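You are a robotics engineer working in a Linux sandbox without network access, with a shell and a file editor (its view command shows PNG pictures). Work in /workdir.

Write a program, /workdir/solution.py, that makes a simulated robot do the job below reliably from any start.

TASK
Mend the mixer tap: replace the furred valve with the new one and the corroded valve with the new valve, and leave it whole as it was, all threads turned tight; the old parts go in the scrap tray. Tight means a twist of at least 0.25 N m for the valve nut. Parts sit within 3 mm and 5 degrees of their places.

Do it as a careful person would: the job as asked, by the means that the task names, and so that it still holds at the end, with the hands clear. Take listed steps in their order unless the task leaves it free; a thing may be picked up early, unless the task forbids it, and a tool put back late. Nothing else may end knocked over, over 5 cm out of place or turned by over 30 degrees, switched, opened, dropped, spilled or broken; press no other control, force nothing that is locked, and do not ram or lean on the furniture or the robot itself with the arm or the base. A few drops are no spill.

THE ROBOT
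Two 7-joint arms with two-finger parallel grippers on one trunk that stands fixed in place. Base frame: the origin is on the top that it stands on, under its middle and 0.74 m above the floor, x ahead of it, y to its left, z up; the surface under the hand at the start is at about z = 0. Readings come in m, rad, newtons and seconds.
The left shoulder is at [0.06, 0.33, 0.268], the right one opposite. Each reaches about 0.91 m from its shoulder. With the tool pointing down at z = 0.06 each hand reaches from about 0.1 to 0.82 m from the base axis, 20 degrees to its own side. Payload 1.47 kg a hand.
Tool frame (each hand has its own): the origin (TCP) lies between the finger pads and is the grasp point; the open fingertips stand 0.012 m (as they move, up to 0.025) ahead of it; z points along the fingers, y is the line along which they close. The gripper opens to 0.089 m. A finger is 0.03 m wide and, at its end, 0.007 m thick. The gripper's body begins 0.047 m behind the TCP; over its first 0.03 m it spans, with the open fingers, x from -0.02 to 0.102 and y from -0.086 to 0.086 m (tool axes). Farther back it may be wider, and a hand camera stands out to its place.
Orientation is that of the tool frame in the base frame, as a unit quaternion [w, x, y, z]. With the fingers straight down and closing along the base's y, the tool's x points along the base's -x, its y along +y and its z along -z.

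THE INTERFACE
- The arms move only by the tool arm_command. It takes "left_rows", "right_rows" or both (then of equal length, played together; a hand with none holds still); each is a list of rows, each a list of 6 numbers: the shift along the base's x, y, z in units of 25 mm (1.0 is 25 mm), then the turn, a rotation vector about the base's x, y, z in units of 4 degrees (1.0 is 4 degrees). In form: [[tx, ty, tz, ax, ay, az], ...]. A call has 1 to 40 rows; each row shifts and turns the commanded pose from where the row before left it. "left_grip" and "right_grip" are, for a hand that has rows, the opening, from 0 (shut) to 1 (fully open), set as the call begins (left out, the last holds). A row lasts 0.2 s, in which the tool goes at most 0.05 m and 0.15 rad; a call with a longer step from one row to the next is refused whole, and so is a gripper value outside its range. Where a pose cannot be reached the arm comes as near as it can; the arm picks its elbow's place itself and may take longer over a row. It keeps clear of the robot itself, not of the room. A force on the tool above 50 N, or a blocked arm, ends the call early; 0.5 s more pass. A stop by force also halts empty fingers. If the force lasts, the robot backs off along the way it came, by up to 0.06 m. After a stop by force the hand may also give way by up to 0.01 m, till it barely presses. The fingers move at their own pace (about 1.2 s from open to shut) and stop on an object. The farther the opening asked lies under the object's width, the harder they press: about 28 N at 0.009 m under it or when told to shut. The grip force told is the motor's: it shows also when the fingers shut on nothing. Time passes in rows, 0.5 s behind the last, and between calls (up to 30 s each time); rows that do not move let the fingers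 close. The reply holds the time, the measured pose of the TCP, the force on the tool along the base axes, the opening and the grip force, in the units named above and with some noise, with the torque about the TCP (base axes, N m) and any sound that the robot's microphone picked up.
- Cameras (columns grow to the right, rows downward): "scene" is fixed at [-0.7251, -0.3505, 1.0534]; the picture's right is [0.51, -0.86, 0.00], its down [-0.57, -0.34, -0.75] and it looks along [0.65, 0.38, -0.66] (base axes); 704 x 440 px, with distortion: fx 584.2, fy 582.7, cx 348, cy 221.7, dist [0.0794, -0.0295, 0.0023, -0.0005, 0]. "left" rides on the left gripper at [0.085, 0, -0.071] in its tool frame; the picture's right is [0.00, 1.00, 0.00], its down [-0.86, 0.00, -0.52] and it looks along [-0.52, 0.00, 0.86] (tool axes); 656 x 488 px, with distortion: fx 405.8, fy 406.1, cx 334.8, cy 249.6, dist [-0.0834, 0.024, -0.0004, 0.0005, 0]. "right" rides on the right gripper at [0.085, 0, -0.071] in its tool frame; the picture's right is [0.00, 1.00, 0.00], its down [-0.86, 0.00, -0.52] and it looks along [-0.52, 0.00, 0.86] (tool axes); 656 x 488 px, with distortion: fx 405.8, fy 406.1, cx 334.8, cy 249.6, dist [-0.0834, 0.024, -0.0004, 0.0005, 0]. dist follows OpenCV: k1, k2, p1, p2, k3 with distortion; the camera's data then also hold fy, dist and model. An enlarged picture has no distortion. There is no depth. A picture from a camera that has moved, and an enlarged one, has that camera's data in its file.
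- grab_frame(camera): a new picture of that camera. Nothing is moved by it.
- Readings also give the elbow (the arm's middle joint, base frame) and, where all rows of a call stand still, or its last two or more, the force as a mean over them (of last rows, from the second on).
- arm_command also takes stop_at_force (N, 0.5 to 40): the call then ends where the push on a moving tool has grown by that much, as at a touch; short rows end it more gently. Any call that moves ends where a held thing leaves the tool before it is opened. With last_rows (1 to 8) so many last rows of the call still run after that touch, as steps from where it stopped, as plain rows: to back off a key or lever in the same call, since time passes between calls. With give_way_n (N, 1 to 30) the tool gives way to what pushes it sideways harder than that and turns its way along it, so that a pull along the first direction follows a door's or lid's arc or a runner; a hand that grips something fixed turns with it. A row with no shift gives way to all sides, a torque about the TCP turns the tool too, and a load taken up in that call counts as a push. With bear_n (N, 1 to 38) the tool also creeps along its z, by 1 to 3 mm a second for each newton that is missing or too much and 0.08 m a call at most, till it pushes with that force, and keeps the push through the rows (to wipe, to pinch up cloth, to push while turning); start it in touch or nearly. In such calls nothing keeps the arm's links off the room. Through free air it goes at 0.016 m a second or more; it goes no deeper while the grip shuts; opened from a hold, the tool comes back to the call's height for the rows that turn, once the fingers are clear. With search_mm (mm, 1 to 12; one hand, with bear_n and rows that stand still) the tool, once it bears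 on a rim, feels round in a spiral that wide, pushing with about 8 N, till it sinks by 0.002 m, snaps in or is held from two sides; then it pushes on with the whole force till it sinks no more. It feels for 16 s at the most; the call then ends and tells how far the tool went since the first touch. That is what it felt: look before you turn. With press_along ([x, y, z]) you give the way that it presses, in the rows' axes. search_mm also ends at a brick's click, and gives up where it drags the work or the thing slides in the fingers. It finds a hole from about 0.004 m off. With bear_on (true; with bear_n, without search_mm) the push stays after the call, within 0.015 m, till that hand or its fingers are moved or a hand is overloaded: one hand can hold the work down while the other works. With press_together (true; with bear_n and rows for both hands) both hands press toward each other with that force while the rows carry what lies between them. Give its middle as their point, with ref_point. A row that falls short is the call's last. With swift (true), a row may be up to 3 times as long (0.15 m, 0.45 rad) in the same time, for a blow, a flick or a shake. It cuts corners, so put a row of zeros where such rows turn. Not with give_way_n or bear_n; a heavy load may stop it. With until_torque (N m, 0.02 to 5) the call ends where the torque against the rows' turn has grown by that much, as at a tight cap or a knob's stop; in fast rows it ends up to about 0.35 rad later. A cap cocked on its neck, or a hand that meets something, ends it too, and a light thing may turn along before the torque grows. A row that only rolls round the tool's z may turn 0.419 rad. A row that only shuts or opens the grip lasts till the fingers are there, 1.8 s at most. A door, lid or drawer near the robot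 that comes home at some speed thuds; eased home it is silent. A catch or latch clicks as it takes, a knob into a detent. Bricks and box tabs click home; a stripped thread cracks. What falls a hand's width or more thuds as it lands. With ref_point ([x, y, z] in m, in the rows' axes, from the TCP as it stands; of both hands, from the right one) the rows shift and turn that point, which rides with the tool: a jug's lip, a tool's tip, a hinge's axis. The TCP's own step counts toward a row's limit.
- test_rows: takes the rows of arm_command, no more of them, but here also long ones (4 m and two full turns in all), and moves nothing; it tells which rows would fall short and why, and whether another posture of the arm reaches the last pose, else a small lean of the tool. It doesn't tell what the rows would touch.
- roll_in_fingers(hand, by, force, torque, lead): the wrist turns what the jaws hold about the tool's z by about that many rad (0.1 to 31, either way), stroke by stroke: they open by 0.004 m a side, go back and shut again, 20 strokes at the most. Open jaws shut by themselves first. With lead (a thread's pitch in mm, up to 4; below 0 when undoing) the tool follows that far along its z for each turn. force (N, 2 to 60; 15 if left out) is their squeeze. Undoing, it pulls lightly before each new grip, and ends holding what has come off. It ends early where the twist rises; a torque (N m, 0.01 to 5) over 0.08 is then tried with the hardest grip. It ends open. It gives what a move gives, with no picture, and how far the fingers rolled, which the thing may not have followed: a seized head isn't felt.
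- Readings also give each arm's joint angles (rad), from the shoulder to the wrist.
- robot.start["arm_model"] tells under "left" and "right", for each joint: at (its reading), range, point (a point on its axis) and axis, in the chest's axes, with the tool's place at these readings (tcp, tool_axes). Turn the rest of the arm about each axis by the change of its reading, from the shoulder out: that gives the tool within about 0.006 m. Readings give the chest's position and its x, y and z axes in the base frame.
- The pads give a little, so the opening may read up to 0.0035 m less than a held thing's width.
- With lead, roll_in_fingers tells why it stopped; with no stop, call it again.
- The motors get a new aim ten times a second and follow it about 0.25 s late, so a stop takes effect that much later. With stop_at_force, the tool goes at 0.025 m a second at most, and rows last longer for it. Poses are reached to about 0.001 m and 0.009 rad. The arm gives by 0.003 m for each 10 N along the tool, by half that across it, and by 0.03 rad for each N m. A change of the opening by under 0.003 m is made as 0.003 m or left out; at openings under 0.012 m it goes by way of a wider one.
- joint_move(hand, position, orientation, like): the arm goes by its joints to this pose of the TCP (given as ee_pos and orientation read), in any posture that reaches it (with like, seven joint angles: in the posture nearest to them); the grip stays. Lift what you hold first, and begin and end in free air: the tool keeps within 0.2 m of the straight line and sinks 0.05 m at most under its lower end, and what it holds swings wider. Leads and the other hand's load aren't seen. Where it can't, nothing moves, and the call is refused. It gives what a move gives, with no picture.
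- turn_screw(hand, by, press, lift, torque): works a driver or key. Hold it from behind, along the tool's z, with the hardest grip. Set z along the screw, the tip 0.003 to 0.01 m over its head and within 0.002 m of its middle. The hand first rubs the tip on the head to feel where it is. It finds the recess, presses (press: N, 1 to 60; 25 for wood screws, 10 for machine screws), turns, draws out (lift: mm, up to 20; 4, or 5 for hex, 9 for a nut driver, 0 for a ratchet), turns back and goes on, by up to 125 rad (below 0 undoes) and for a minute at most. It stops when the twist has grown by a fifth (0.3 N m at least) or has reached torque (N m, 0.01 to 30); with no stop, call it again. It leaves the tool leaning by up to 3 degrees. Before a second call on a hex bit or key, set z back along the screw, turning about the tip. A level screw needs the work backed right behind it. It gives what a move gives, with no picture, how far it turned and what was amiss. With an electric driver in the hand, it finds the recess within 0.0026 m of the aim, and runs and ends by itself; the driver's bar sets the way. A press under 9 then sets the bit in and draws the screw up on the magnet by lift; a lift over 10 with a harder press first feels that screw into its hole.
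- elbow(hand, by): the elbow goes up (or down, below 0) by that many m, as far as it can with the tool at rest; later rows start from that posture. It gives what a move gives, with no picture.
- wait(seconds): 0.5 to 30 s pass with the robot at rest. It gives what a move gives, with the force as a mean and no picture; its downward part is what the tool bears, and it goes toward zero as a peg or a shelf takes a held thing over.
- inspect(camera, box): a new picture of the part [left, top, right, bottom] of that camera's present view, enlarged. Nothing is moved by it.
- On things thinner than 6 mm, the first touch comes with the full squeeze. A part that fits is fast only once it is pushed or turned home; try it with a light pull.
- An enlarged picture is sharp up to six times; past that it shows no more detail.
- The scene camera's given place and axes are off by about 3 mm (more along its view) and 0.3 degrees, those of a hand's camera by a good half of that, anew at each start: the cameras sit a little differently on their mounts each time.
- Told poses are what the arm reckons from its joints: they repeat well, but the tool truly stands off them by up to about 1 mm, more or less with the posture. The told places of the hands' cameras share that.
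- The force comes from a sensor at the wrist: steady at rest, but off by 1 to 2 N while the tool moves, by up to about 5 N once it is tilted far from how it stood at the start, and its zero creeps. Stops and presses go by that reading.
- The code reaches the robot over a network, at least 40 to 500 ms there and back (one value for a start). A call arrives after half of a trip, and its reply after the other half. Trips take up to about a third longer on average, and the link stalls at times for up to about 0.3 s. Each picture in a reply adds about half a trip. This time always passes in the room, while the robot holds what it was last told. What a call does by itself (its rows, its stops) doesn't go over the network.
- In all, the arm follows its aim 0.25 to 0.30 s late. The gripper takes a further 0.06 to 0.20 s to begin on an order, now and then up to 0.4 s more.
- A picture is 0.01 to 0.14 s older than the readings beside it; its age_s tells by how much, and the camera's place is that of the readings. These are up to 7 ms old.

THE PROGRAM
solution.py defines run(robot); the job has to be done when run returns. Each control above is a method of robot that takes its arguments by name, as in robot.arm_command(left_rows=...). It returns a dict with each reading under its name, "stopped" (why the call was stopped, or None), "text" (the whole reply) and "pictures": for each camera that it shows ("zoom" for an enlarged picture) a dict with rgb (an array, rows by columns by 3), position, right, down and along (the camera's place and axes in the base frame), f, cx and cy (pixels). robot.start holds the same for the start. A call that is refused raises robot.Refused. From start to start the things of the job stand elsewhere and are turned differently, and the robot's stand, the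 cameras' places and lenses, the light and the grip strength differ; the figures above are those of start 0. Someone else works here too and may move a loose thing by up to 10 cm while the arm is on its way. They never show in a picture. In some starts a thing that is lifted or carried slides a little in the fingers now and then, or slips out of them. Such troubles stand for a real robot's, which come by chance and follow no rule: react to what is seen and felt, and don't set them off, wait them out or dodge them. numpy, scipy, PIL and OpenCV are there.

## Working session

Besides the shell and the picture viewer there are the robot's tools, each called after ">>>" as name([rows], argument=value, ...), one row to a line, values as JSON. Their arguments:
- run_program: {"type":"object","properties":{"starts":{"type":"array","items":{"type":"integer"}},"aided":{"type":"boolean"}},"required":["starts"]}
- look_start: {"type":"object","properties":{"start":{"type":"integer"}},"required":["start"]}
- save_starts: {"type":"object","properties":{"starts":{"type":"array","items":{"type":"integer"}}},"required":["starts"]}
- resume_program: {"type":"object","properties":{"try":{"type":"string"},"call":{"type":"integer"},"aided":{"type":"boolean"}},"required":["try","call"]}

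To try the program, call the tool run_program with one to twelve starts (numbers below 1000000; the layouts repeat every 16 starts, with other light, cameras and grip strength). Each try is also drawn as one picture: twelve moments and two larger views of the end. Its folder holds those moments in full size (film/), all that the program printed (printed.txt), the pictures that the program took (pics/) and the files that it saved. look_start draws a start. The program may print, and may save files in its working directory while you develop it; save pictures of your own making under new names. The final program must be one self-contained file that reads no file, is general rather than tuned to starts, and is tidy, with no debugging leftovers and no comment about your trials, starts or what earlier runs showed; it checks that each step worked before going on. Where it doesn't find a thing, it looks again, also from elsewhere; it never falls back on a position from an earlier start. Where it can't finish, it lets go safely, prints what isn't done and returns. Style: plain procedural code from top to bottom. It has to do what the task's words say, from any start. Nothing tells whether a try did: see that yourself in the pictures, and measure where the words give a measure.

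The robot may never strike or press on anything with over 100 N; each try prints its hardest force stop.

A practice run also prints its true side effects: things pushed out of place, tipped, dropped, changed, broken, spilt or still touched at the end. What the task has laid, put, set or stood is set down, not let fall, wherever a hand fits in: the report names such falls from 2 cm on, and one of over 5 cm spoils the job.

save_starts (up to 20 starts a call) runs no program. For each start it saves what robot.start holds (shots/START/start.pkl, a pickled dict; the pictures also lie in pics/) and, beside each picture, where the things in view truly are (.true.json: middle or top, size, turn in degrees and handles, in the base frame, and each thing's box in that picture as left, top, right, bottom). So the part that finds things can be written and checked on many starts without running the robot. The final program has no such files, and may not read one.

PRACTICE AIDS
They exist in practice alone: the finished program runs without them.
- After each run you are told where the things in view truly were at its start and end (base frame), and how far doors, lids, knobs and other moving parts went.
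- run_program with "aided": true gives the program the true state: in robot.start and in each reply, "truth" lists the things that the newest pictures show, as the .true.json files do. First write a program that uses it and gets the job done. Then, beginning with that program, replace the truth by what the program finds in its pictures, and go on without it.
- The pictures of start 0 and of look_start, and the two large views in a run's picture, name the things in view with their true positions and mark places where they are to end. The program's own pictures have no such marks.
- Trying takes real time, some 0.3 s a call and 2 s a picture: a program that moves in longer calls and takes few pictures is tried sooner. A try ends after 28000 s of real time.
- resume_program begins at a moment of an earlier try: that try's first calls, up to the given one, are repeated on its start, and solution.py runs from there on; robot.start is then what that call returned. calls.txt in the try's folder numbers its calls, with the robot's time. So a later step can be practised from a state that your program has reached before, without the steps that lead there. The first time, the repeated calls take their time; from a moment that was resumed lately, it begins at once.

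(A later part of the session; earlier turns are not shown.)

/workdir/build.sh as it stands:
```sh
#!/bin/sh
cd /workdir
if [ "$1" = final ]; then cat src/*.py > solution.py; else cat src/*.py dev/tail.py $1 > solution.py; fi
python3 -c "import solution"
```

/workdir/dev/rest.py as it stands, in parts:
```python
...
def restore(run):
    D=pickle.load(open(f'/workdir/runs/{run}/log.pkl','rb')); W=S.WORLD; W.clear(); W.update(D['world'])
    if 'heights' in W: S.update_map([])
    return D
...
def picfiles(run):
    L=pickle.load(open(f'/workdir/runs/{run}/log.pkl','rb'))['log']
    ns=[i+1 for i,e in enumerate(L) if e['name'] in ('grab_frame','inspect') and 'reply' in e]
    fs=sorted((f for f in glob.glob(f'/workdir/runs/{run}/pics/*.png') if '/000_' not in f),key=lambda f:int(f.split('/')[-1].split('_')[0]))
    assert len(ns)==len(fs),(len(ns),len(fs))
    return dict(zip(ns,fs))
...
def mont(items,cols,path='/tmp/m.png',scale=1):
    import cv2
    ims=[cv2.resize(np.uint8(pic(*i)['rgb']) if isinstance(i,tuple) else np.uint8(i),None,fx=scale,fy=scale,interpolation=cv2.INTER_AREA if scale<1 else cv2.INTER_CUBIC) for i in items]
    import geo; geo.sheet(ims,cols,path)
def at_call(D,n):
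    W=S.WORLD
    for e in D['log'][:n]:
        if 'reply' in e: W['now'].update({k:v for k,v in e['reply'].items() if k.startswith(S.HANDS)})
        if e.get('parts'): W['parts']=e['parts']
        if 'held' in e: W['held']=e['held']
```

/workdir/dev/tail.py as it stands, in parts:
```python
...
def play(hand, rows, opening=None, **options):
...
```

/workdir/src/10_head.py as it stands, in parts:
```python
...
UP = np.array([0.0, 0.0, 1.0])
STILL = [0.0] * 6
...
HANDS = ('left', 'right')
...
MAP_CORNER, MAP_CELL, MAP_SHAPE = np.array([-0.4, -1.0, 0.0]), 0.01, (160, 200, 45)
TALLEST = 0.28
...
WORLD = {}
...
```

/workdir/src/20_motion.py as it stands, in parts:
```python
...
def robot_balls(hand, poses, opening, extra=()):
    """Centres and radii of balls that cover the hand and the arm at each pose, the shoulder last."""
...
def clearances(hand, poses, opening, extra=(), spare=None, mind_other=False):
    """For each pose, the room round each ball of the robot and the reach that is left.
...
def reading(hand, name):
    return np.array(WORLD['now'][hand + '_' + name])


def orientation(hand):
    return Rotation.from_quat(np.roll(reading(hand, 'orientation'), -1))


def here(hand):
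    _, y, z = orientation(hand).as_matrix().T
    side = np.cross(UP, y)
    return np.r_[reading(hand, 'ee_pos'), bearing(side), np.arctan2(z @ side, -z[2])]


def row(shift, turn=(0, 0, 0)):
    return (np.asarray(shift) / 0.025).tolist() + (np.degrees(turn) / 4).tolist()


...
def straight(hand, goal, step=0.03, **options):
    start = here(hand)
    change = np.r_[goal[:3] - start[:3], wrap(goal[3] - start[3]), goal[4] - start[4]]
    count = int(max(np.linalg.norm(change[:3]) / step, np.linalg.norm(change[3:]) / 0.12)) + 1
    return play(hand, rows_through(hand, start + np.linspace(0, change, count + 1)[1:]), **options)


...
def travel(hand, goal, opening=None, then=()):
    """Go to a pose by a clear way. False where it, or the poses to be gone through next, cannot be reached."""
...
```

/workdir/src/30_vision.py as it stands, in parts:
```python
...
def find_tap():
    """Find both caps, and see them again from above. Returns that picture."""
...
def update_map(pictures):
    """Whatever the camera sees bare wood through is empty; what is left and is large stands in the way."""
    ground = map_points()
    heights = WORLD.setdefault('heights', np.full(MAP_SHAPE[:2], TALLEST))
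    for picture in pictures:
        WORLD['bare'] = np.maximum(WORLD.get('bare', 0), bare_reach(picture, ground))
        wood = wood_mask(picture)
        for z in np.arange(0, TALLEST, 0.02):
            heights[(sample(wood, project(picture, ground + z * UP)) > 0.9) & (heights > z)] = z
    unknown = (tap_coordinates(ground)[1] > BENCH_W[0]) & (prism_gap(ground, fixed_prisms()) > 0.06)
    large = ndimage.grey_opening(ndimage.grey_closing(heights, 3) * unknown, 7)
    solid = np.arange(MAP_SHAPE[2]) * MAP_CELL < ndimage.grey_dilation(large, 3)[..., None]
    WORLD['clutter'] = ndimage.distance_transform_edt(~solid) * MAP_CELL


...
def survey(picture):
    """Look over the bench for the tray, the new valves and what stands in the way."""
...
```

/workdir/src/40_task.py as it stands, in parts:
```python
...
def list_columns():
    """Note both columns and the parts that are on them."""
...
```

```bash
cd /workdir && sed -n 212,240p runs/028_start64/printed.txt | sed 's/head pan, tilt: \[[^]]*\]//; s/stops so far: [0-9]*//' | cut -c1-190; cd dev; python3 - <<'EOF'
from rest import *
D=restore('028_start49')
for n in (251,252,253,273,274,294,295,314):
    r=D['log'][n-1]['reply']; print(n,r['right_force'],r['right_wrist_torque'],r['text'].split('stopped in')[-1][:200].replace('\n',' ') if n==253 else '')
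at_call(D,253); pose=S.here('right')[None]; g=S.clearances('right',pose,0.039,spare=np.array([0.32,-0.224,0]))[0]; c,r,_=S.robot_balls('right',pose,0.039)
for i in np.argsort(g)[:6]: print(i,g[i].round(4),c[0,i] if i<len(r) else '')
mont([('028_start49',250),('028_start49',312),('028_start64',[n for n in picfiles('028_start64') if n<286][-1]),('028_start64',[n for n in picfiles('028_start64') if n>286][0])],4,scale=0.7)
EOF
```

```text
  253 r 453 36 [0.2623 0.1835 0.1168 134 15] j3 0.02 F[-0.1 -0.4 -0.3] Tz -0.01 op 0.0384 g 0 travel<go_over<pick_up<scrap 
  255 pic right snap<look_again<pick_up<scrap
   FIT hot valve [0.2502 0.1926 0.012 ] score 0.59 truth ('furred valve', [0.251, 0.193, 0.012], 90)
  256 r 454 1 [0.2612 0.1851 0.1164 135 15] j3 0.03 F[-0.3 -0.7 -0.4] Tz -0.02 op 0.0384 g 0 straight<pick_up<scrap 
  257 r 460 27 [0.2460 0.2012 0.0311 135 15] j3 0.04 F[0.0 -0.6 -0.1] Tz -0.01 op 0.0384 g 0 feel_down<close_on<pick_up<scrap 
  258 r 461 1 [0.2460 0.2011 0.0312 135 15] j3 0.04 F[0.0 -0.5 -0.1] Tz -0.01 op 0.0384 g 0 settle<close_on<pick_up<scrap 
  259 r 462 1 [0.2451 0.2006 0.0309 135 15] j3 0.05 F[-0.1 -0.6 -0.1] Tz -0.02 op 0.0384 g 0 settle<close_on<pick_up<scrap 
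  260 r 462 1 [0.2452 0.2007 0.0310 135 15] j3 0.04 F[0.0 -0.7 -0.1] Tz -0.01 op 0.0384 g 0 settle<close_on<pick_up<scrap 
  261 r 464 1 [0.2453 0.2011 0.0308 135 15] j3 0.05 F[0.0 -0.6 0.0] Tz -0.01 op 0.0160 g 28 set_jaws<close_on<pick_up<scrap 
  262 r 465 4 [0.2453 0.2017 0.0784 134 15] j3 0.03 F[-0.1 -0.3 -0.6] Tz -0.02 op 0.0160 g 28 straight<pick_up<scrap 
  264 r 484 17 [0.3019 0.2626 0.1563 45 15] j3 -0.39 F[-0.1 -0.6 -0.7] Tz 0.01 op 0.0160 g 28 travel<park<scrap 
  266 pic right snap<park<scrap
  267 r 485 3 [0.3274 0.2871 0.0766 45 15] j3 -0.35 F[-0.2 -0.2 0.1] Tz 0.00 op 0.0160 g 28 straight<park<scrap 
  268 r 489 20 [0.3271 0.2867 0.0306 45 15] j3 -0.31 F[0.2 0.0 0.3] Tz 0.01 op 0.0160 g 28 feel_down<set_down<park<scrap stopped in row 19 (right hand): touch
  269 r 491 1 [0.3271 0.2867 0.0305 45 15] j3 -0.31 F[0.2 -0.2 0.0] Tz 0.02 op 0.0388 g 0 set_jaws<let_go<set_down<park 
  270 r 492 3 [0.3100 0.2693 0.1134 45 15] j3 -0.37 F[-0.3 -0.7 -0.1] Tz 0.01 op 0.0384 g 0 straight<let_go<set_down<park 
  272 r 497 11 [0.3481 0.1743 0.3506 38 -0] j3 -0.42 F[0.1 -0.3 -0.5] Tz 0.01 op 0.0388 g 0 retire<make_room<travel<go_over 
  273 r 498 JM [0.4699 0.0801 0.3503 22 0] j3 0.02 F[0.2 -0.3 -0.4] Tz 0.00 op 0.0388 g 0 retire<make_room<travel<go_over 
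  275 r 500 4 [0.4701 0.0796 0.3793 22 0] j3 0.02 F[0.2 -0.1 -0.5] Tz 0.01 op 0.0388 g 0 retire<make_room<travel<go_over 
  277 l 503 12 [-0.1891 0.4740 0.1399 -96 0] j3 -0.04 F[-0.5 0.2 0.2] Tz 0.00 op 0.0388 g 0 travel<go_over<pick_up<scrap 
  278 l 505 JM [0.0098 0.6134 0.1394 -166 0] j3 -0.01 F[-0.6 0.3 0.3] Tz 0.00 op 0.0388 g 0 travel<go_over<pick_up<scrap 
  279 l 507 JM [0.2446 0.5504 0.1398 123 0] j3 0.00 F[-0.5 0.1 0.2] Tz 0.00 op 0.0388 g 0 travel<go_over<pick_up<scrap 
  280 l 509 JM [0.3466 0.3053 0.1400 45 0] j3 0.02 F[-0.2 0.3 0.4] Tz 0.00 op 0.0388 g 0 travel<go_over<pick_up<scrap 
  282 l 511 7 [0.3454 0.3065 0.1096 45 -28] j3 -0.23 F[-0.6 -0.1 0.3] Tz 0.02 op 0.0388 g 0 travel<go_over<pick_up<scrap 
  284 pic left snap<look_again<pick_up<scrap
   FIT hot valve [0.3204 0.2792 0.012 ] score 0.47 truth ('furred valve', [0.32, 0.279, 0.012], 90)
  285 l 512 1 [0.3469 0.3051 0.1103 45 -28] j3 -0.23 F[-0.2 -0.1 0.5] Tz 0.01 op 0.0388 g 0 straight<pick_up<scrap 
  286 l 518 27 [0.3167 0.2773 0.0325 45 -28] j3 -0.17 F[-0.3 -0.1 0.7] Tz 0.03 op 0.0388 g 0 feel_down<close_on<pick_up<scrap 
  287 l 519 1 [0.3182 0.2768 0.0328 45 -28] j3 -0.17 F[-0.5 0.2 0.5] Tz 0.04 op 0.0388 g 0 settle<close_on<pick_up<scrap 
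251 [0.1, 0.6, 0.5] [0.01, -0.03, -0.03] 
252 [0.3, -0.5, 1.8] [0.13, -0.07, -0.07] 
253 [0.4, 0.1, 4.3] [0.34, -0.16, -0.07]  row 2 (right hand): the force on the tool changed by as much as was asked; the commanded pose now lies on the row's line, as far along as the tool got
273 [-0.2, 0.2, 1.5] [0.11, -0.06, 0.0] 
274 [-1.0, 1.0, 4.2] [0.36, -0.12, 0.07] 
294 [0.3, -0.2, 4.0] [0.32, -0.15, -0.02] 
295 [-0.2, 0.5, 0.7] [0.04, -0.05, 0.02] 
314 [-0.2, 0.2, 0.2] [-0.01, -0.04, 0.01] 
6 0.021 [ 0.33  -0.092  0.069]
15 0.0211 [ 0.352 -0.144  0.15 ]
17 0.0229 [ 0.368 -0.06   0.086]
14 0.0246 [ 0.384 -0.108  0.069]
7 0.0273 [ 0.337 -0.139  0.15 ]
5 0.0318 [ 0.303 -0.136  0.049]
```

View /tmp/m.png

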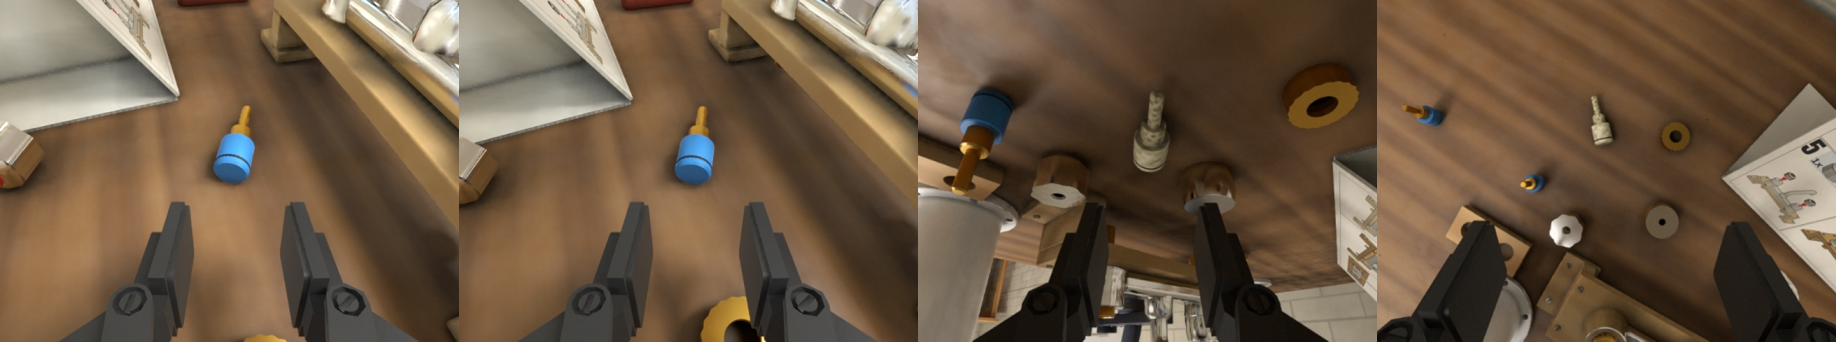

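```bash
cd /workdir && python3 - <<'EOF'
v=open('src/30_vision.py').read()
v=v.replace("""    solid = np.arange(MAP_SHAPE[2])""","""    large[ndimage.binary_propagation(large > 0.1, mask=large > 0)] = TALLEST
    solid = np.arange(MAP_SHAPE[2])""")
v=v.replace('''    """Whatever the camera sees bare wood through is empty; what is left and is large stands in the way."""''','''    """Whatever the camera sees bare wood through is empty; what is left and is large stands in the way.

    A tall thing may lean or overhang, so all of its footprint is barred to the full height.
    """''')
open('src/30_vision.py','w').write(v)
open('dev/probe.py','w').write('''

def _run(robot):
    WORLD.clear()
    WORLD.update(robot=robot, now=dict(robot.start), parts=[], columns=[], held={}, dice=np.random.default_rng(0),
                 camera_error={hand: np.zeros(3) for hand in HANDS})
    picture = find_tap(); list_columns(); survey(picture)
    hand = 'left'
    for pitch in (0, 45, 55, 62, 68, 74, 80, -28, -36, -44, -52):
        spot = np.array([0.52, 0.4, 0.10]) if pitch >= 0 else np.array([0.4, 0.42, 0.12])
        pose = np.r_[spot, 0.15, np.radians(pitch)]
        if not travel(hand, pose, 0.039): print('no way', pitch); continue
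        play(hand, [STILL] * 4); f0, t0 = reading(hand, 'force'), reading(hand, 'wrist_torque')
        for _ in range(3):
            play(hand, [row(-0.003 * UP)] * 40, stop_at_force=6); play(hand, [STILL] * 4)
            if reading(hand, 'force')[2] - f0[2] > 1.5: break
        z = here(hand)[2]; play(hand, [row(-0.001 * UP)] * 2 + [STILL] * 4)
        f, t = reading(hand, 'force') - f0, reading(hand, 'wrist_torque') - t0
        r = np.array([-t[1] + f[0] * -z, t[0] + f[1] * -z, 0]) / f[2] - z * UP
        print('PROBE', pitch, np.degrees(here(hand)[4]).round(1), 'z', round(z, 4), f, 'contact in tool', (r @ orientation(hand).as_matrix()).round(3), 'model', (lambda c, q, _: (c[0, :, 2] - q).min().round(4))(*robot_balls(hand, here(hand)[None], 0.039)))
        straight(hand, np.r_[pose[:2], 0.12, pose[3:]])
''')
EOF
./build.sh dev/probe.py
```

```text
(no output)
```

>>> run_program(starts=[49], aided=true)

```text
start 49: the program ran to its end; ended at 317 s after 169 calls; force stops 0; side effects: none; picture: runs/029_start49/film.png
truly, at the start (base frame, m): new valve middle [0.21, 0.177, 0.033], turned -136.0 degrees; tap shroud middle [0.205, -0.11, 0.117], turned -90.0 degrees; tap shroud middle [0.205, -0.29, 0.117], turned -90.0 degrees; hot tap head middle [0.205, -0.11, 0.15], turned -90.0 degrees; cold tap head middle [0.205, -0.29, 0.15], turned -90.0 degrees; mixer tap leaflet middle [0.456, -0.503, 0.133], turned -89.0 degrees; scrap tray middle [0.272, -0.543, 0.014], turned -95.0 degrees
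truly, at the end (base frame, m): new valve middle [0.21, 0.177, 0.033], turned -136.0 degrees; tap shroud middle [0.205, -0.11, 0.117], turned -90.0 degrees; new valve middle [0.27, -0.134, 0.033], turned -26.0 degrees; tap shroud middle [0.205, -0.29, 0.117], turned -90.0 degrees; hot tap head middle [0.205, -0.11, 0.15], turned -90.0 degrees; cold tap head middle [0.205, -0.29, 0.15], turned -90.0 degrees; tap scrap top [0.272, -0.543, 0.004], turned -95.0 degrees; mixer tap leaflet middle [0.456, -0.503, 0.133], turned -89.0 degrees; scrap tray middle [0.272, -0.543, 0.014], turned -95.0 degrees; valve block middle [0.205, 0.08, 0.008], turned -90.0 degrees
```

```bash
cd /workdir && grep -h "PROBE\|no way\|Error" runs/029*/printed.txt
```

```text
PROBE 0 0.0 z 0.0246 [-2.4 -0.4  4.7] contact in tool [-0.     0.     0.025] model -0.0004
PROBE 45 45.2 z 0.0278 [-1.2 -0.1  4.4] contact in tool [-0.025 -0.002  0.014] model 0.0015
PROBE 55 55.1 z 0.0264 [-1.7 -0.3  4.6] contact in tool [-0.014 -0.004  0.026] model 0.0017
PROBE 62 62.2 z 0.0251 [-1.3 -0.3  4.3] contact in tool [-0.011 -0.019  0.034] model 0.0018
PROBE 68 68.1 z 0.0231 [-1.4 -0.2  4.6] contact in tool [-0.011  0.001  0.033] model -0.0104
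PROBE 74 74.7 z 0.0729 [-0.2  0.1  0.1] contact in tool [-0.063  0.179  0.035] model 0.0075
PROBE 80 80.7 z 0.0873 [-0.2  0.  -0.1] contact in tool [-0.114 -0.026 -0.156] model -0.0049
PROBE -28 -28.0 z 0.0287 [-1.8 -0.7  5.7] contact in tool [ 0.01  -0.004  0.027] model 0.0012
PROBE -36 -36.0 z 0.0286 [-1.7 -0.4  6.1] contact in tool [0.018 0.003 0.023] model 0.0015
PROBE -44 -44.4 z 0.0281 [-1.2 -0.3  6.1] contact in tool [0.013 0.012 0.027] model -0.0039
PROBE -52 -51.4 z 0.0349 [-2.4 -0.8  4.8] contact in tool [ 0.095 -0.016 -0.063] model -0.0122
```

```bash
cd /workdir && wc -l src/* && cat src/10_head.py src/20_motion.py
```

```text
   79 src/10_head.py
  507 src/20_motion.py
  309 src/30_vision.py
  791 src/40_task.py
 1686 total
"""Replace both valves of a mixer tap with a two-armed robot.

Each column is stripped (head, shroud, nut, old valve), given a new valve and built up again.
A tool pose is [x, y, z, yaw, pitch]: yaw is the bearing of the camera's side of the hand, and
pitch leans the fingers from straight down toward that side. The tap's own axes are u, from the
hot column to the cold one, and w, along the spout.
"""
from itertools import chain, islice

import cv2
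import numpy as np
from scipy import ndimage
from scipy.spatial.transform import Rotation

UP = np.array([0.0, 0.0, 1.0])
STILL = [0.0] * 6

# The robot.
HANDS = ('left', 'right')
OTHER = {'left': 'right', 'right': 'left'}
SHOULDER = {'left': np.array([0.06, 0.33, 0.268]), 'right': np.array([0.06, -0.33, 0.268])}
UPPER_ARM, UPPER_ARM_SKEW = 0.2977, 0.1773
FOREARM, FOREARM_SKEW = 0.3512, 0.2225
WRIST_OFFSET, WRIST_TO_TCP = 0.076, 0.2468
FULL_OPENING = 0.089
MAX_TWIST = np.radians(160)
PITCHES = np.radians([0, 15, -15, 28, -28, 40, -35, 55, 68])
RELEASE_PITCHES = np.radians([-36, 63])
CAMERA = np.array([0.085, 0.0, -0.071])
CAMERA_LEAN = np.radians(31)
HOVER, CRUISE, REST_HEIGHT = 0.075, 0.14, 0.38
NO_WAY = 1e4
PAD_MIDDLE, PAD_HALF = 0.013, np.array([0.015, 0.0, 0.012])

# The tap, and the bench round it.
COLUMN_PITCH = 0.18
CAP_RADIUS, CAP_HEIGHT = 0.0112, 0.166
THREAD_PITCH = 0.0015
THREAD_TURNS = 3.0
TIGHT, TIGHT_ENOUGH = 0.34, 0.27
BOARD_SIZE = np.array([0.3, 0.09, 0.065])
NECK_RADIUS, NECK_HEIGHT = 0.02, 0.116
SPOUT = np.array([[0.0, 0.09], [0.0, 0.14], [0.02, 0.152], [0.145, 0.177], [0.168, 0.15]])
BENCH_U, BENCH_W = (-0.68, 0.68), (-0.3, 0.5)
WALL_U, WALL_W = 0.78, 0.54
TRAY_SIZE = np.array([0.13, 0.1, 0.028])
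TRAY_FLOOR = 0.004

# The parts. shape: cylinders (radius, from, to) along the axis. top: the rims that show best when it is
# upright. holds: where the jaws can take it, the best first, as (width, how far from the foot the pads
# begin). seat, entry, clear: the foot's height on the column when the part is home, when it first meets
# the column, and when it is free of it.
KINDS = {
    'head': dict(shape=[(0.0213, 0, 0.026), (CAP_RADIUS, 0.0325, 0.0325)], top=[CAP_RADIUS],
                 holds=[(0.0435, 0.004)], seat=0.1335, entry=0.154, clear=0.175),
    'shroud': dict(shape=[(0.0235, 0, 0), (0.022, 0, 0.0305), (0.0048, 0.0305, 0.0305)], top=[0.022, 0.0048],
                   holds=[(0.047, 0.004)], seat=0.102, entry=0.127, clear=0.175),
    'nut': dict(shape=[(0.019, 0, 0.0155), (0.015, 0, 0), (0.0085, 0.0155, 0.0155)],
                holds=[(0.0385, 0.004)], seat=0.1037, entry=0.118, clear=0.175),
    'valve': dict(shape=[(0.012, 0, 0.026), (0.008, 0.026, 0.042), (0.004, 0.042, 0.066)],
                  holds=[(0.016, 0.029), (0.008, 0.046), (0.024, 0.004)], seat=0.088, entry=0.114, clear=0.14),
}
CORE = 0.012  # from any part's foot to the middle of its thick end
GOOD_FIT = 0.4

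# The map of what else stands on the bench.
MAP_CORNER, MAP_CELL, MAP_SHAPE = np.array([-0.4, -1.0, 0.0]), 0.01, (160, 200, 45)
TALLEST = 0.28

# What the program knows: the robot, its last readings, the tap's axes, the parts and the room.
WORLD = {}


class Trouble(Exception):
    """A step cannot be finished."""


class Lost(Trouble):
    """A part is not where it should be."""


# ---------------------------------------------------------------- geometry

def unit(v):
    return v / np.maximum(np.linalg.norm(v, axis=-1, keepdims=True), 1e-9)


def wrap(angle):
    return (angle + np.pi) % (2 * np.pi) - np.pi


def bearing(v):
    return np.arctan2(v[..., 1], v[..., 0])


def heading(angle):
    return np.stack([np.cos(angle), np.sin(angle), np.zeros_like(angle)], -1)


def apart(a, b):
    """The level distance between points."""
    return np.linalg.norm(a[..., :2] - b[..., :2], axis=-1)


def grid(reach, step):
    """Level offsets that fill a square."""
    steps = np.arange(-round(reach / step), round(reach / step) + 1) * step
    return np.stack(np.meshgrid(steps, steps, [0]), -1).reshape(-1, 3)


def tool_axes(poses):
    """Rotation matrices whose columns are the tool's x, y and z."""
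    side, pitch = heading(poses[..., 3]), poses[..., 4:5]
    x = np.cos(pitch) * side + np.sin(pitch) * UP
    z = np.sin(pitch) * side - np.cos(pitch) * UP
    return np.stack([x, np.cross(z, x), z], -1)


def shifted(poses, shift):
    return np.concatenate([poses[..., :3] + shift, poses[..., 3:]], -1)


def backed(poses, distance):
    return shifted(poses, -distance * tool_axes(poses)[..., 2])


def tap_point(u, w, z=0.0):
    """Tap coordinates to the base frame."""
    along = heading(WORLD['tap_yaw'])
    u, w, z = (np.asarray(v, float)[..., None] for v in (u, w, z))
    return WORLD['tap_origin'] + u * along + w * np.cross(UP, along) + z * UP


def tap_coordinates(points):
    along = heading(WORLD['tap_yaw'])[:2]
    d = points[..., :2] - WORLD['tap_origin'][:2]
    return d @ along, d @ [-along[1], along[0]]


def on_bench(points, margin=0.0):
    u, w = tap_coordinates(points)
    return ((u > BENCH_U[0] + margin) & (u < BENCH_U[1] - margin)
            & (w > BENCH_W[0] + margin) & (w < BENCH_W[1] - margin))


def length(kind):
    return KINDS[kind]['shape'][-1][2]


def girth(kind):
    return KINDS[kind]['shape'][0][0]


def standing(kind, foot, **more):
    """An upright part. Its place is 'tap', 'loose' (fallen onto the column), 'bench', 'tray', 'hand' or 'lost'."""
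    return {'kind': kind, 'foot': foot, 'axis': UP, 'place': 'bench', 'yaw': None, 'misses': [], **more}


def middle(part):
    return part['foot'] + part['axis'] * length(part['kind']) / 2


def is_upright(part):
    return part['axis'][2] > 0.99


def base(part):
    """The point under a part's middle, at the height of what it rests on."""
    sideways = np.hypot(*part['axis'][:2])
    low = min(z * part['axis'][2] - radius * sideways for radius, *ends in KINDS[part['kind']]['shape'] for z in ends)
    return np.r_[middle(part)[:2], part['foot'][2] + low]


# ---------------------------------------------------------------- reach and clearance

def angle_about(axis, a, b):
    return np.arctan2((np.cross(a, b) * axis).sum(-1), (a * b).sum(-1))


def posture(hand, poses):
    """The arm with its elbow upright: joint angles, elbow, wrist, forearm direction and the reach left over."""
    axes = tool_axes(poses)
    along = axes[..., 2]
    flange = poses[:, :3] - WRIST_TO_TCP * along - SHOULDER[hand]
    pivot = unit(np.cross(UP, flange))
    for _ in range(8):
        out = unit(np.cross(along, pivot))
        wrist = flange - WRIST_OFFSET * out
        radial = heading(bearing(wrist))
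        side = np.cross(UP, radial)
        span = np.linalg.norm(wrist, axis=1)
        rise = np.arctan2(wrist[:, 2], (wrist * radial).sum(1))
        rise += np.arccos(np.clip((UPPER_ARM ** 2 + span ** 2 - FOREARM ** 2) / (2 * UPPER_ARM * span), -1, 1))
        elbow = UPPER_ARM * (np.cos(rise)[:, None] * radial + np.sin(rise)[:, None] * UP)
        slope = np.arctan2((wrist - elbow)[:, 2], ((wrist - elbow) * radial).sum(1)) - FOREARM_SKEW
        fore = np.cos(slope)[:, None] * radial + np.sin(slope)[:, None] * UP
        bend = np.cross(fore, along) + 1e-3 * side
        pivot = unit(pivot + unit(bend * np.sign((bend * side).sum(1, keepdims=True))))
    joints = np.column_stack([bearing(wrist), np.pi / 2 - UPPER_ARM_SKEW - rise, 0 * rise,
                              (rise + UPPER_ARM_SKEW - slope) % (2 * np.pi), angle_about(fore, side, pivot),
                              angle_about(pivot, fore, along), angle_about(along, out, axes[..., 0])])
    joints[:, ::2] *= 1 if hand == 'right' else -1
    slack = np.minimum.reduce([span - 0.143, 0.647 - span, (wrist * heading(bearing(flange))).sum(1) - 0.05,
                               0.1 * (1.4 - np.abs(joints[:, 4])), 0.1 * (2.9 - np.abs(joints[:, 0]))])
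    return joints, elbow + SHOULDER[hand], wrist + SHOULDER[hand], fore, slack


def hand_balls(opening):
    """Balls (x, y, z, radius) in tool axes that cover the gripper and its camera."""
    tip, y = np.interp(opening, [0.04, 0.07, FULL_OPENING], [0.025, 0.019, 0.012]), opening / 2
    half = np.array([(-0.01, y + 0.003, tip - 0.005, 0.005), (0.01, y + 0.003, tip - 0.005, 0.005),
                     (-0.008, y + 0.005, tip - 0.018, 0.007), (0.008, y + 0.005, tip - 0.018, 0.007),
                     (0, y + 0.008, tip - 0.037, 0.015), (0, y + 0.022, tip - 0.062, 0.019),
                     (0, 0.028, -0.09, 0.033), (0.091, 0.008, -0.081, 0.026)])
    body = [(0.06, 0, -0.125, 0.022), (0, 0, -0.135, 0.048), (0, 0, -0.19, 0.046), (0, 0, -0.245, 0.05)]
    return np.vstack([half, half * [1, -1, 1, 1], body])


def robot_balls(hand, poses, opening, extra=()):
    """Centres and radii of balls that cover the hand and the arm at each pose, the shoulder last."""
    local = np.vstack([np.reshape(extra, (-1, 4)), hand_balls(opening)])
    _, elbow, wrist, fore, slack = posture(hand, poses)
    inward = np.cross(UP, heading(bearing(wrist - SHOULDER[hand]))) * (1 if hand == 'right' else -1)
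    upper = elbow - SHOULDER[hand]
    arm = [wrist - back * fore for back in (0, 0.09, 0.18, 0.27)]
    arm += [elbow - back * upper + aside * inward for back, aside in
            ((0, 0.04), (0, -0.04), (0.3, 0.03), (0.6, 0.07), (0.8, 0.08), (1, 0.08), (1, -0.01))]
    centres = poses[:, None, :3] + local[:, :3] @ tool_axes(poses).transpose(0, 2, 1)
    return np.concatenate([centres, np.stack(arm, 1)], 1), np.r_[local[:, 3], [0.055] * len(arm)], slack


def ball_gap(points, centres, radii):
    square = (points ** 2).sum(-1)[..., None] - 2 * points @ centres.T + (centres ** 2).sum(1)
    return (np.sqrt(np.maximum(square, 0)) - radii).min(-1)


def prism_gap(points, prisms):
    """Distance to standing prisms (x, y, yaw, half length, half width, corner radius, height)."""
    x, y, yaw, half_length, half_width, radius, height = np.array(prisms, float).T
    dx, dy = points[..., 0, None] - x, points[..., 1, None] - y
    a = np.maximum(np.abs(dx * np.cos(yaw) + dy * np.sin(yaw)) - half_length, 0)
    b = np.maximum(np.abs(dy * np.cos(yaw) - dx * np.sin(yaw)) - half_width, 0)
    aside, above = np.hypot(a, b) - radius, points[..., 2, None] - height
    return (np.hypot(np.maximum(aside, 0), np.maximum(above, 0)) + np.minimum(np.maximum(aside, above), 0)).min(-1)


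def fixed_prisms():
    """The robot's feet, the tap's board and body, and the tray's walls."""
    prisms = [(0, 0, 0, 0, 0, 0.05, 0.06), (-0.02, 0, 0, 0.1, 0.035, 0, 0.1)]
    for x, y, _ in SHOULDER.values():
        prisms += [(x, y, 0, 0, 0, 0.055, 0.32), (x, y, 0, 0, 0, 0.064, 0.015), (x - 0.07, y, 0, 0.03, 0.025, 0, 0.05)]
    if 'tap_origin' in WORLD:
        tap = (*WORLD['tap_origin'][:2], WORLD['tap_yaw'])
        prisms += [(*tap, *BOARD_SIZE[:2] / 2, 0, BOARD_SIZE[2]), (*tap, 0.18, 0.045, 0, 0.015),
                   (*tap, COLUMN_PITCH / 2, 0, 0.022, 0.092)]
    if 'tray' in WORLD:
        centre, yaw = WORLD['tray']
        for turn, (out, half) in zip(np.arange(4) * np.pi / 2, [TRAY_SIZE[:2] / 2, TRAY_SIZE[1::-1] / 2] * 2):
            prisms.append((*(centre + out * heading(yaw + turn))[:2], yaw + turn, 0, half, 0.002, TRAY_SIZE[2]))
    return prisms


def known_prisms(spare=None):
    """The fixed things, the columns and the parts, but for the column or part that is at `spare`."""
    posts = [(*middle(part)[:2], bearing(part['axis']), np.hypot(*part['axis'][:2]) * length(part['kind']) / 3, 0,
              girth(part['kind']) + 0.002, 2 * middle(part)[2] - base(part)[2])
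             for part in WORLD['parts'] if part['place'] not in ('hand', 'lost')]
    if 'tap_origin' in WORLD:
        posts += [(*tap_point(u, 0)[:2], 0, 0, 0, NECK_RADIUS, NECK_HEIGHT if WORLD['parts'] else CAP_HEIGHT)
                  for u in (-COLUMN_PITCH / 2, COLUMN_PITCH / 2)]
    return fixed_prisms() + [post for post in posts if spare is None or apart(np.array(post), spare) > 0.015]


def clutter_gap(points):
    """Distance to what the map shows as tall or unseen."""
    if 'clutter' not in WORLD:
        return points[..., 2] - TALLEST
    cells = np.moveaxis((points - MAP_CORNER) / MAP_CELL, -1, 0)
    return ndimage.map_coordinates(WORLD['clutter'], cells, order=1, mode='nearest')


def room_gap(points, spare=None):
    """Distance to the walls, the trunk and all that stands on the bench."""
    trunk = np.vstack([np.linspace([0, 0, 0.09], [-0.155, 0, 0.7], 20), [-0.1, 0, 0.8]])
    gaps = [prism_gap(points, known_prisms(spare)), ball_gap(points, trunk, np.r_[[0.025] * 20, 0.11]), clutter_gap(points)]
    if 'tap_origin' in WORLD:
        spout = np.concatenate([np.linspace(a, b, 8) for a, b in zip(SPOUT, SPOUT[1:])])
        u, w = tap_coordinates(points)
        gaps += [ball_gap(points, tap_point(0, spout[:, 0], spout[:, 1]), 0.013), WALL_U - u, WALL_W - w]
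    return np.minimum.reduce(gaps)


def clearances(hand, poses, opening, extra=(), spare=None, mind_other=False):
    """For each pose, the room round each ball of the robot and the reach that is left.

    The robot keeps its arms apart by itself, so the other arm's balls are allowed some overlap.
    """
    centres, radii, slack = robot_balls(hand, poses, opening, extra)
    centres, radii = centres[:, :-4], radii[:-4]
    gaps = room_gap(centres, spare) - radii
    gaps = np.minimum(gaps, np.where(radii > 0.018, centres[..., 2] - radii + 0.005, 1))
    others, their_radii = [SHOULDER[OTHER[hand]] + np.outer([0, 0.06, 0.12], UP)], 0.07
    if mind_other:
        others, their_radii, _ = robot_balls(OTHER[hand], here(OTHER[hand])[None], 0.07)
    gaps = np.minimum(gaps, 0.018 + (ball_gap(centres, others[0], their_radii) - radii) / 2)
    return np.column_stack([gaps, slack])


def cramp(gaps, least=0.003):
    """How cramped each pose is: 0 in the open, 1 for each ball that touches, inf where it won't do."""
    return np.where(gaps.min(-1) < least, np.inf, (np.maximum(1 - gaps / 0.04, 0) ** 2).sum(-1))


def twist(hand, poses):
    return wrap(poses[..., 3] - bearing(poses[..., :3] - SHOULDER[hand]))


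# ---------------------------------------------------------------- moving

def call(name, **arguments):
    reply = getattr(WORLD['robot'], name)(**arguments)
    WORLD['now'].update({key: value for key, value in reply.items() if key.startswith(HANDS)})
    return reply


def reading(hand, name):
    return np.array(WORLD['now'][hand + '_' + name])


def orientation(hand):
    return Rotation.from_quat(np.roll(reading(hand, 'orientation'), -1))


def here(hand):
    _, y, z = orientation(hand).as_matrix().T
    side = np.cross(UP, y)
    return np.r_[reading(hand, 'ee_pos'), bearing(side), np.arctan2(z @ side, -z[2])]


def row(shift, turn=(0, 0, 0)):
    return (np.asarray(shift) / 0.025).tolist() + (np.degrees(turn) / 4).tolist()


def rows_through(hand, poses, short=True):
    """The rows that lead from the measured pose through these poses: one for each, or as many as it takes."""
    places = np.vstack([reading(hand, 'ee_pos'), poses[:, :3]])
    turns = Rotation.concatenate([orientation(hand), Rotation.from_matrix(tool_axes(poses))])
    rows = []
    for shift, turn in zip(np.diff(places, axis=0), (turns[1:] * turns[:-1].inv()).as_rotvec()):
        count = 1 + short * int(max(np.linalg.norm(shift) / 0.048, np.linalg.norm(turn) / 0.145))
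        rows += [row(shift / count, turn / count)] * count
    return rows


def missed(part, point, how):
    """Note that a part is lost, and where it was missed. Returns the exception to raise."""
    part.update(place='lost', misses=part['misses'] + [point * [1, 1, 0]])
    return Lost('the %s %s' % (part['name'], how))


def check_hold(reply):
    """When what a hand held is gone, draw that hand back and raise Lost."""
    for hand, part in list(WORLD['held'].items()):
        if 'left the tool' in reply['text'] or reading(hand, 'opening') < 0.004:
            del WORLD['held'][hand]
            loss = missed(part, here(hand)[:3], 'slipped out of the fingers')
            set_jaws(hand, jaw_gap(part['kind']))
            straight(hand, shifted(here(hand), np.clip(0.22 - here(hand)[2], 0, 0.08) * UP))
            raise loss


def play(hand, rows, opening=None, **options):
    """Run rows until they are through or a call is stopped."""
    if opening is not None:
        options[hand + '_grip'] = min(1.0, opening / FULL_OPENING)
    for first in range(0, len(rows), 40):
        reply = call('arm_command', **{hand + '_rows': rows[first:first + 40]}, **options)
        check_hold(reply)
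        if reply['stopped']:
            break
    return reply


def jaw_gap(kind):
    return 2 * girth(kind) + 0.015


def set_jaws(hand, opening):
    play(hand, [STILL], opening)
    return float(reading(hand, 'opening'))


def straight(hand, goal, step=0.03, **options):
    start = here(hand)
    change = np.r_[goal[:3] - start[:3], wrap(goal[3] - start[3]), goal[4] - start[4]]
    count = int(max(np.linalg.norm(change[:3]) / step, np.linalg.norm(change[3:]) / 0.12)) + 1
    return play(hand, rows_through(hand, start + np.linspace(0, change, count + 1)[1:]), **options)


def settle(hand, goal):
    """Take out what is left of the level error."""
    for _ in range(3):
        if apart(here(hand), goal) < 0.0006:
            break
        play(hand, [row((goal - here(hand))[:3] * [0.5, 0.5, 0])])


def to_polar(hand, pose):
    d = pose[:3] - SHOULDER[hand]
    return np.array([bearing(d), np.hypot(d[0], d[1]), pose[2], twist(hand, pose), pose[4]])


def from_polar(hand, polar):
    places = SHOULDER[hand] * [1, 1, 0] + polar[:, 1:2] * heading(polar[:, 0]) + polar[:, 2:3] * UP
    return np.column_stack([places, polar[:, 0] + polar[:, 3], polar[:, 4]])


def polar_path(hand, corners):
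    """Poses, one a row, along corners (bearing, radius, height, twist, pitch) about the arm's foot."""
    pieces = [corners[:1]]
    for a, b in zip(corners, corners[1:]):
        d = b - a
        count = max(np.linalg.norm([d[0] * max(a[1], b[1]), d[1], d[2]]) / 0.035,
                    np.hypot(d[0] + d[3], d[4]) / 0.125, abs(d[3]) / 0.2)
        if count > 1e-6:
            pieces.append(np.linspace(a, b, int(count) + 2)[1:])
    return from_polar(hand, np.vstack(pieces))


def load_balls(hand):
    """Balls in tool axes that cover what the hand holds."""
    part = WORLD['held'].get(hand)
    if not part:
        return ()
    radius = girth(part['kind'])
    return [(*(part['grasp'] + z * part['lean']), radius) for z in (radius / 2, length(part['kind']) - radius / 2)]


def route_cost(hand, corners, opening, hop, mind_other):
    """The cost of a route, NO_WAY or more where it is not clear, and its legs: up, round the arm's foot, and down."""
    legs = [polar_path(hand, corners[some]) for some in (slice(0, 3), slice(2, 4), slice(3, 6))]
    poses = np.vstack(legs)
    gaps = clearances(hand, poses, opening, load_balls(hand), mind_other=mind_other)
    to_ends = np.linalg.norm(poses[:, None, :3] - poses[[0, -1], :3], axis=2)
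    least = np.minimum(0.008, (gaps[[0, -1]] - 0.003 + 0.05 * to_ends[..., None]).min(1))
    if not hop:
        least[len(legs[0]) - 1:len(poses) - len(legs[2]) + 1, :-1] = 0.015 + 0.02 * abs(reading(hand, 'joint angles')[2])
    lacking = np.maximum(least - gaps, 0).sum()
    cost = len(poses) + 5 * cramp(gaps, -1).sum() + 10 * poses[:, 2].max() + NO_WAY * ((lacking > 0) + 10 * lacking)
    return cost, [poses] if hop else legs


def plain_routes(hand, a, b):
    """Corners of routes between two polar poses that go round the arm's foot at one height and radius."""
    for height in (CRUISE, 0.17, 0.22, 0.28, 0.35, 0.42, max(a[2], b[2], CRUISE)):
        for radius in (a[1], b[1], 0.3, 0.45, 0.6):
            corners = np.array([a, a, a, b, b, b])
            corners[1:5, 2] = max(a[2], height), height, height, max(b[2], height)
            corners[2:4, 1], corners[2:4, 4] = radius, 0
            for i in (1, 4):
                while corners[i, 1] > radius and posture(hand, from_polar(hand, corners[i:i + 1]))[4][0] < 0.005:
                    corners[i, 1] -= 0.01
            yield corners


def route(hand, goal, opening, careful, mind_other):
    """The legs of a clear way to the goal, or None. A short way is all rows; a long one swings by the joints."""
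    a, b = to_polar(hand, here(hand)), to_polar(hand, goal)
    opening = max(opening or 0, float(reading(hand, 'opening')))
    joints = reading(hand, 'joint angles')
    wrist_joint = joints[6] * (1 if hand == 'left' else -1)
    a[3] = wrist_joint + wrap(a[3] - wrist_joint)
    hop = abs(joints[2]) + 0.5 * abs(a[0] - b[0]) < (0.15 if careful else 0.5)
    tried = list(plain_routes(hand, a, b))
    if hop:
        tried += [corners[[0, 1, 1, 4, 4, 5]] for corners in tried[::5]]
    if np.linalg.norm(here(hand)[:3] - goal[:3]) < 0.03 and (hop or not careful):
        tried, hop = tried + [np.array([a, a, a, b, b, b])], True
    plans = [(*route_cost(hand, corners, opening, hop, mind_other), corners) for corners in tried]
    cost, legs, best = min(plans, key=lambda plan: plan[0])
    for count in range(600):
        if cost < NO_WAY and count >= 60 * careful:
            break
        corners = best.copy()
        change = WORLD['dice'].normal(0, [0.15, 0.05, 0.05, 0.5, 0.25], (4, 5))
        corners[1:5] += change * (WORLD['dice'].random((4, 5)) < 0.2)
        corners[1:5] = np.clip(corners[1:5], [-2.8, 0.15, 0.06, -MAX_TWIST, -0.7], [2.8, 0.85, 0.5, MAX_TWIST, 1.2])
        corners[2:4, 2] = np.maximum(corners[2:4, 2], CRUISE)
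        if not hop:
            corners[3, 1:3], corners[2:4, 4] = corners[2, 1:3], 0
        plan = (*route_cost(hand, corners, opening, hop, mind_other), corners)
        if plan[0] < cost:
            cost, legs, best = plan
    return legs if cost < NO_WAY else None


def in_reach(hand, poses):
    """Ask the robot whether it can follow these poses."""
    some = np.unique(np.linspace(0, len(poses) - 1, 40).round().astype(int))
    return 'fall short' not in call('test_rows', **{hand + '_rows': rows_through(hand, poses[some], False)})['text']


def swing(hand, goal):
    """Go by the joints, which also sets the elbow upright again."""
    quaternion = np.roll(Rotation.from_matrix(tool_axes(goal)).as_quat(), 1)
    reply = call('joint_move', hand=hand, position=goal[:3].tolist(), orientation=quaternion.tolist(),
                 like=np.clip(posture(hand, goal[None])[0][0], -3.04, 3.04).tolist())
    check_hold(reply)
    return reply


def follow(hand, legs, opening=None):
    """Take a route. False, with the hand in free air, where it proves out of reach."""
    for index, leg in enumerate(legs):
        last = index == len(legs) - 1
        if index == 1:
            steps = int(abs(np.unwrap(bearing(leg[:, :3] - SHOULDER[hand]))[[0, -1]] @ [1, -1]) / 1.0) + 1
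            try:
                replies = [swing(hand, leg[(len(leg) - 1) * (step + 1) // steps]) for step in range(steps)]
            except WORLD['robot'].Refused:
                return False
        elif len(leg) > 1 or last:
            if not in_reach(hand, leg):
                return False
            moves = np.r_[True, np.abs(np.diff(leg, axis=0)).max(1) > 1e-6]
            replies = [play(hand, rows_through(hand, leg[moves]) + [STILL] * last, opening)]
        else:
            continue
        if any('near the other arm' in reply['text'] for reply in replies):
            return False
        if any(reply['stopped'] for reply in replies):
            raise Trouble('the %s arm was stopped on its way' % hand)
    return np.linalg.norm(here(hand)[:3] - legs[-1][-1, :3]) < 0.01


def rests(hand):
    """Poses high over the bench, from ahead round to behind the arm's own side."""
    outward, turned = 1 if hand == 'left' else -1, np.clip(twist(hand, here(hand)), -2, 2)
    return from_polar(hand, np.array([(outward * angle, radius, REST_HEIGHT, turned, 0) for radius in (0.34, 0.46, 0.58)
                                      for angle in np.radians(np.arange(-45, 151, 15))]))


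def retire(hand, places):
    """Go to the first of these places of rest to which there is a way past the other arm."""
    for place in places:
        for careful in (True, False):
            legs = route(hand, place, None, careful, True)
            if legs and follow(hand, legs):
                return


def withdraw(hand):
    """Go to a place of rest nearby, unless the hand is high up already."""
    places = rests(hand)
    cost = apart(places, here(hand)) + cramp(clearances(hand, places, 0.07, mind_other=True)[:, :-1] / 2, 0.006)
    if here(hand)[2] < 0.3:
        retire(hand, places[np.argsort(cost)[:4]])


def make_room(hand, path, berth):
    """Send the other arm to a place of rest where it gives this path a berth."""
    idle = OTHER[hand]
    busy, busy_radii, _ = robot_balls(hand, path[::-2], 0.07)
    places = np.vstack([here(idle), rests(idle)])
    centres, radii, _ = robot_balls(idle, places, 0.07)
    gaps = ball_gap(centres, busy.reshape(-1, 3), np.tile(busy_radii, len(busy))) - radii
    cost = (np.maximum(1 - gaps / berth, 0) ** 2).sum(1) + 30 * np.maximum(0.025 - gaps, 0).sum(1)
    cost[0] += 5 * (places[0, 2] < 0.3)
    cost[1:] += 0.15 + 0.1 * apart(places[1:], places[0]) + cramp(clearances(idle, places[1:], 0.07)[:, :-1] / 2, 0.006)
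    retire(idle, [places[index] for index in np.argsort(cost)[:3] if cost[index] < cost[0]])


def travel(hand, goal, opening=None, then=()):
    """Go to a pose by a clear way. False where it, or the poses to be gone through next, cannot be reached."""
    corners = np.vstack([goal, *then])
    onward = np.vstack([goal] + [np.linspace(a, b, 12) for a, b in zip(corners, corners[1:])])
    for attempt, berth in enumerate((0.12, 0.25, 0.25)):
        if attempt == 2:
            withdraw(hand)
        legs = route(hand, goal, opening, attempt > 0, False)
        if legs:
            make_room(hand, np.vstack([*legs, onward]), berth)
            legs = attempt == 2 and route(hand, goal, opening, True, True) or legs
            if follow(hand, legs, opening) and (len(then) == 0 or in_reach(hand, onward)):
                return True
    return False
```

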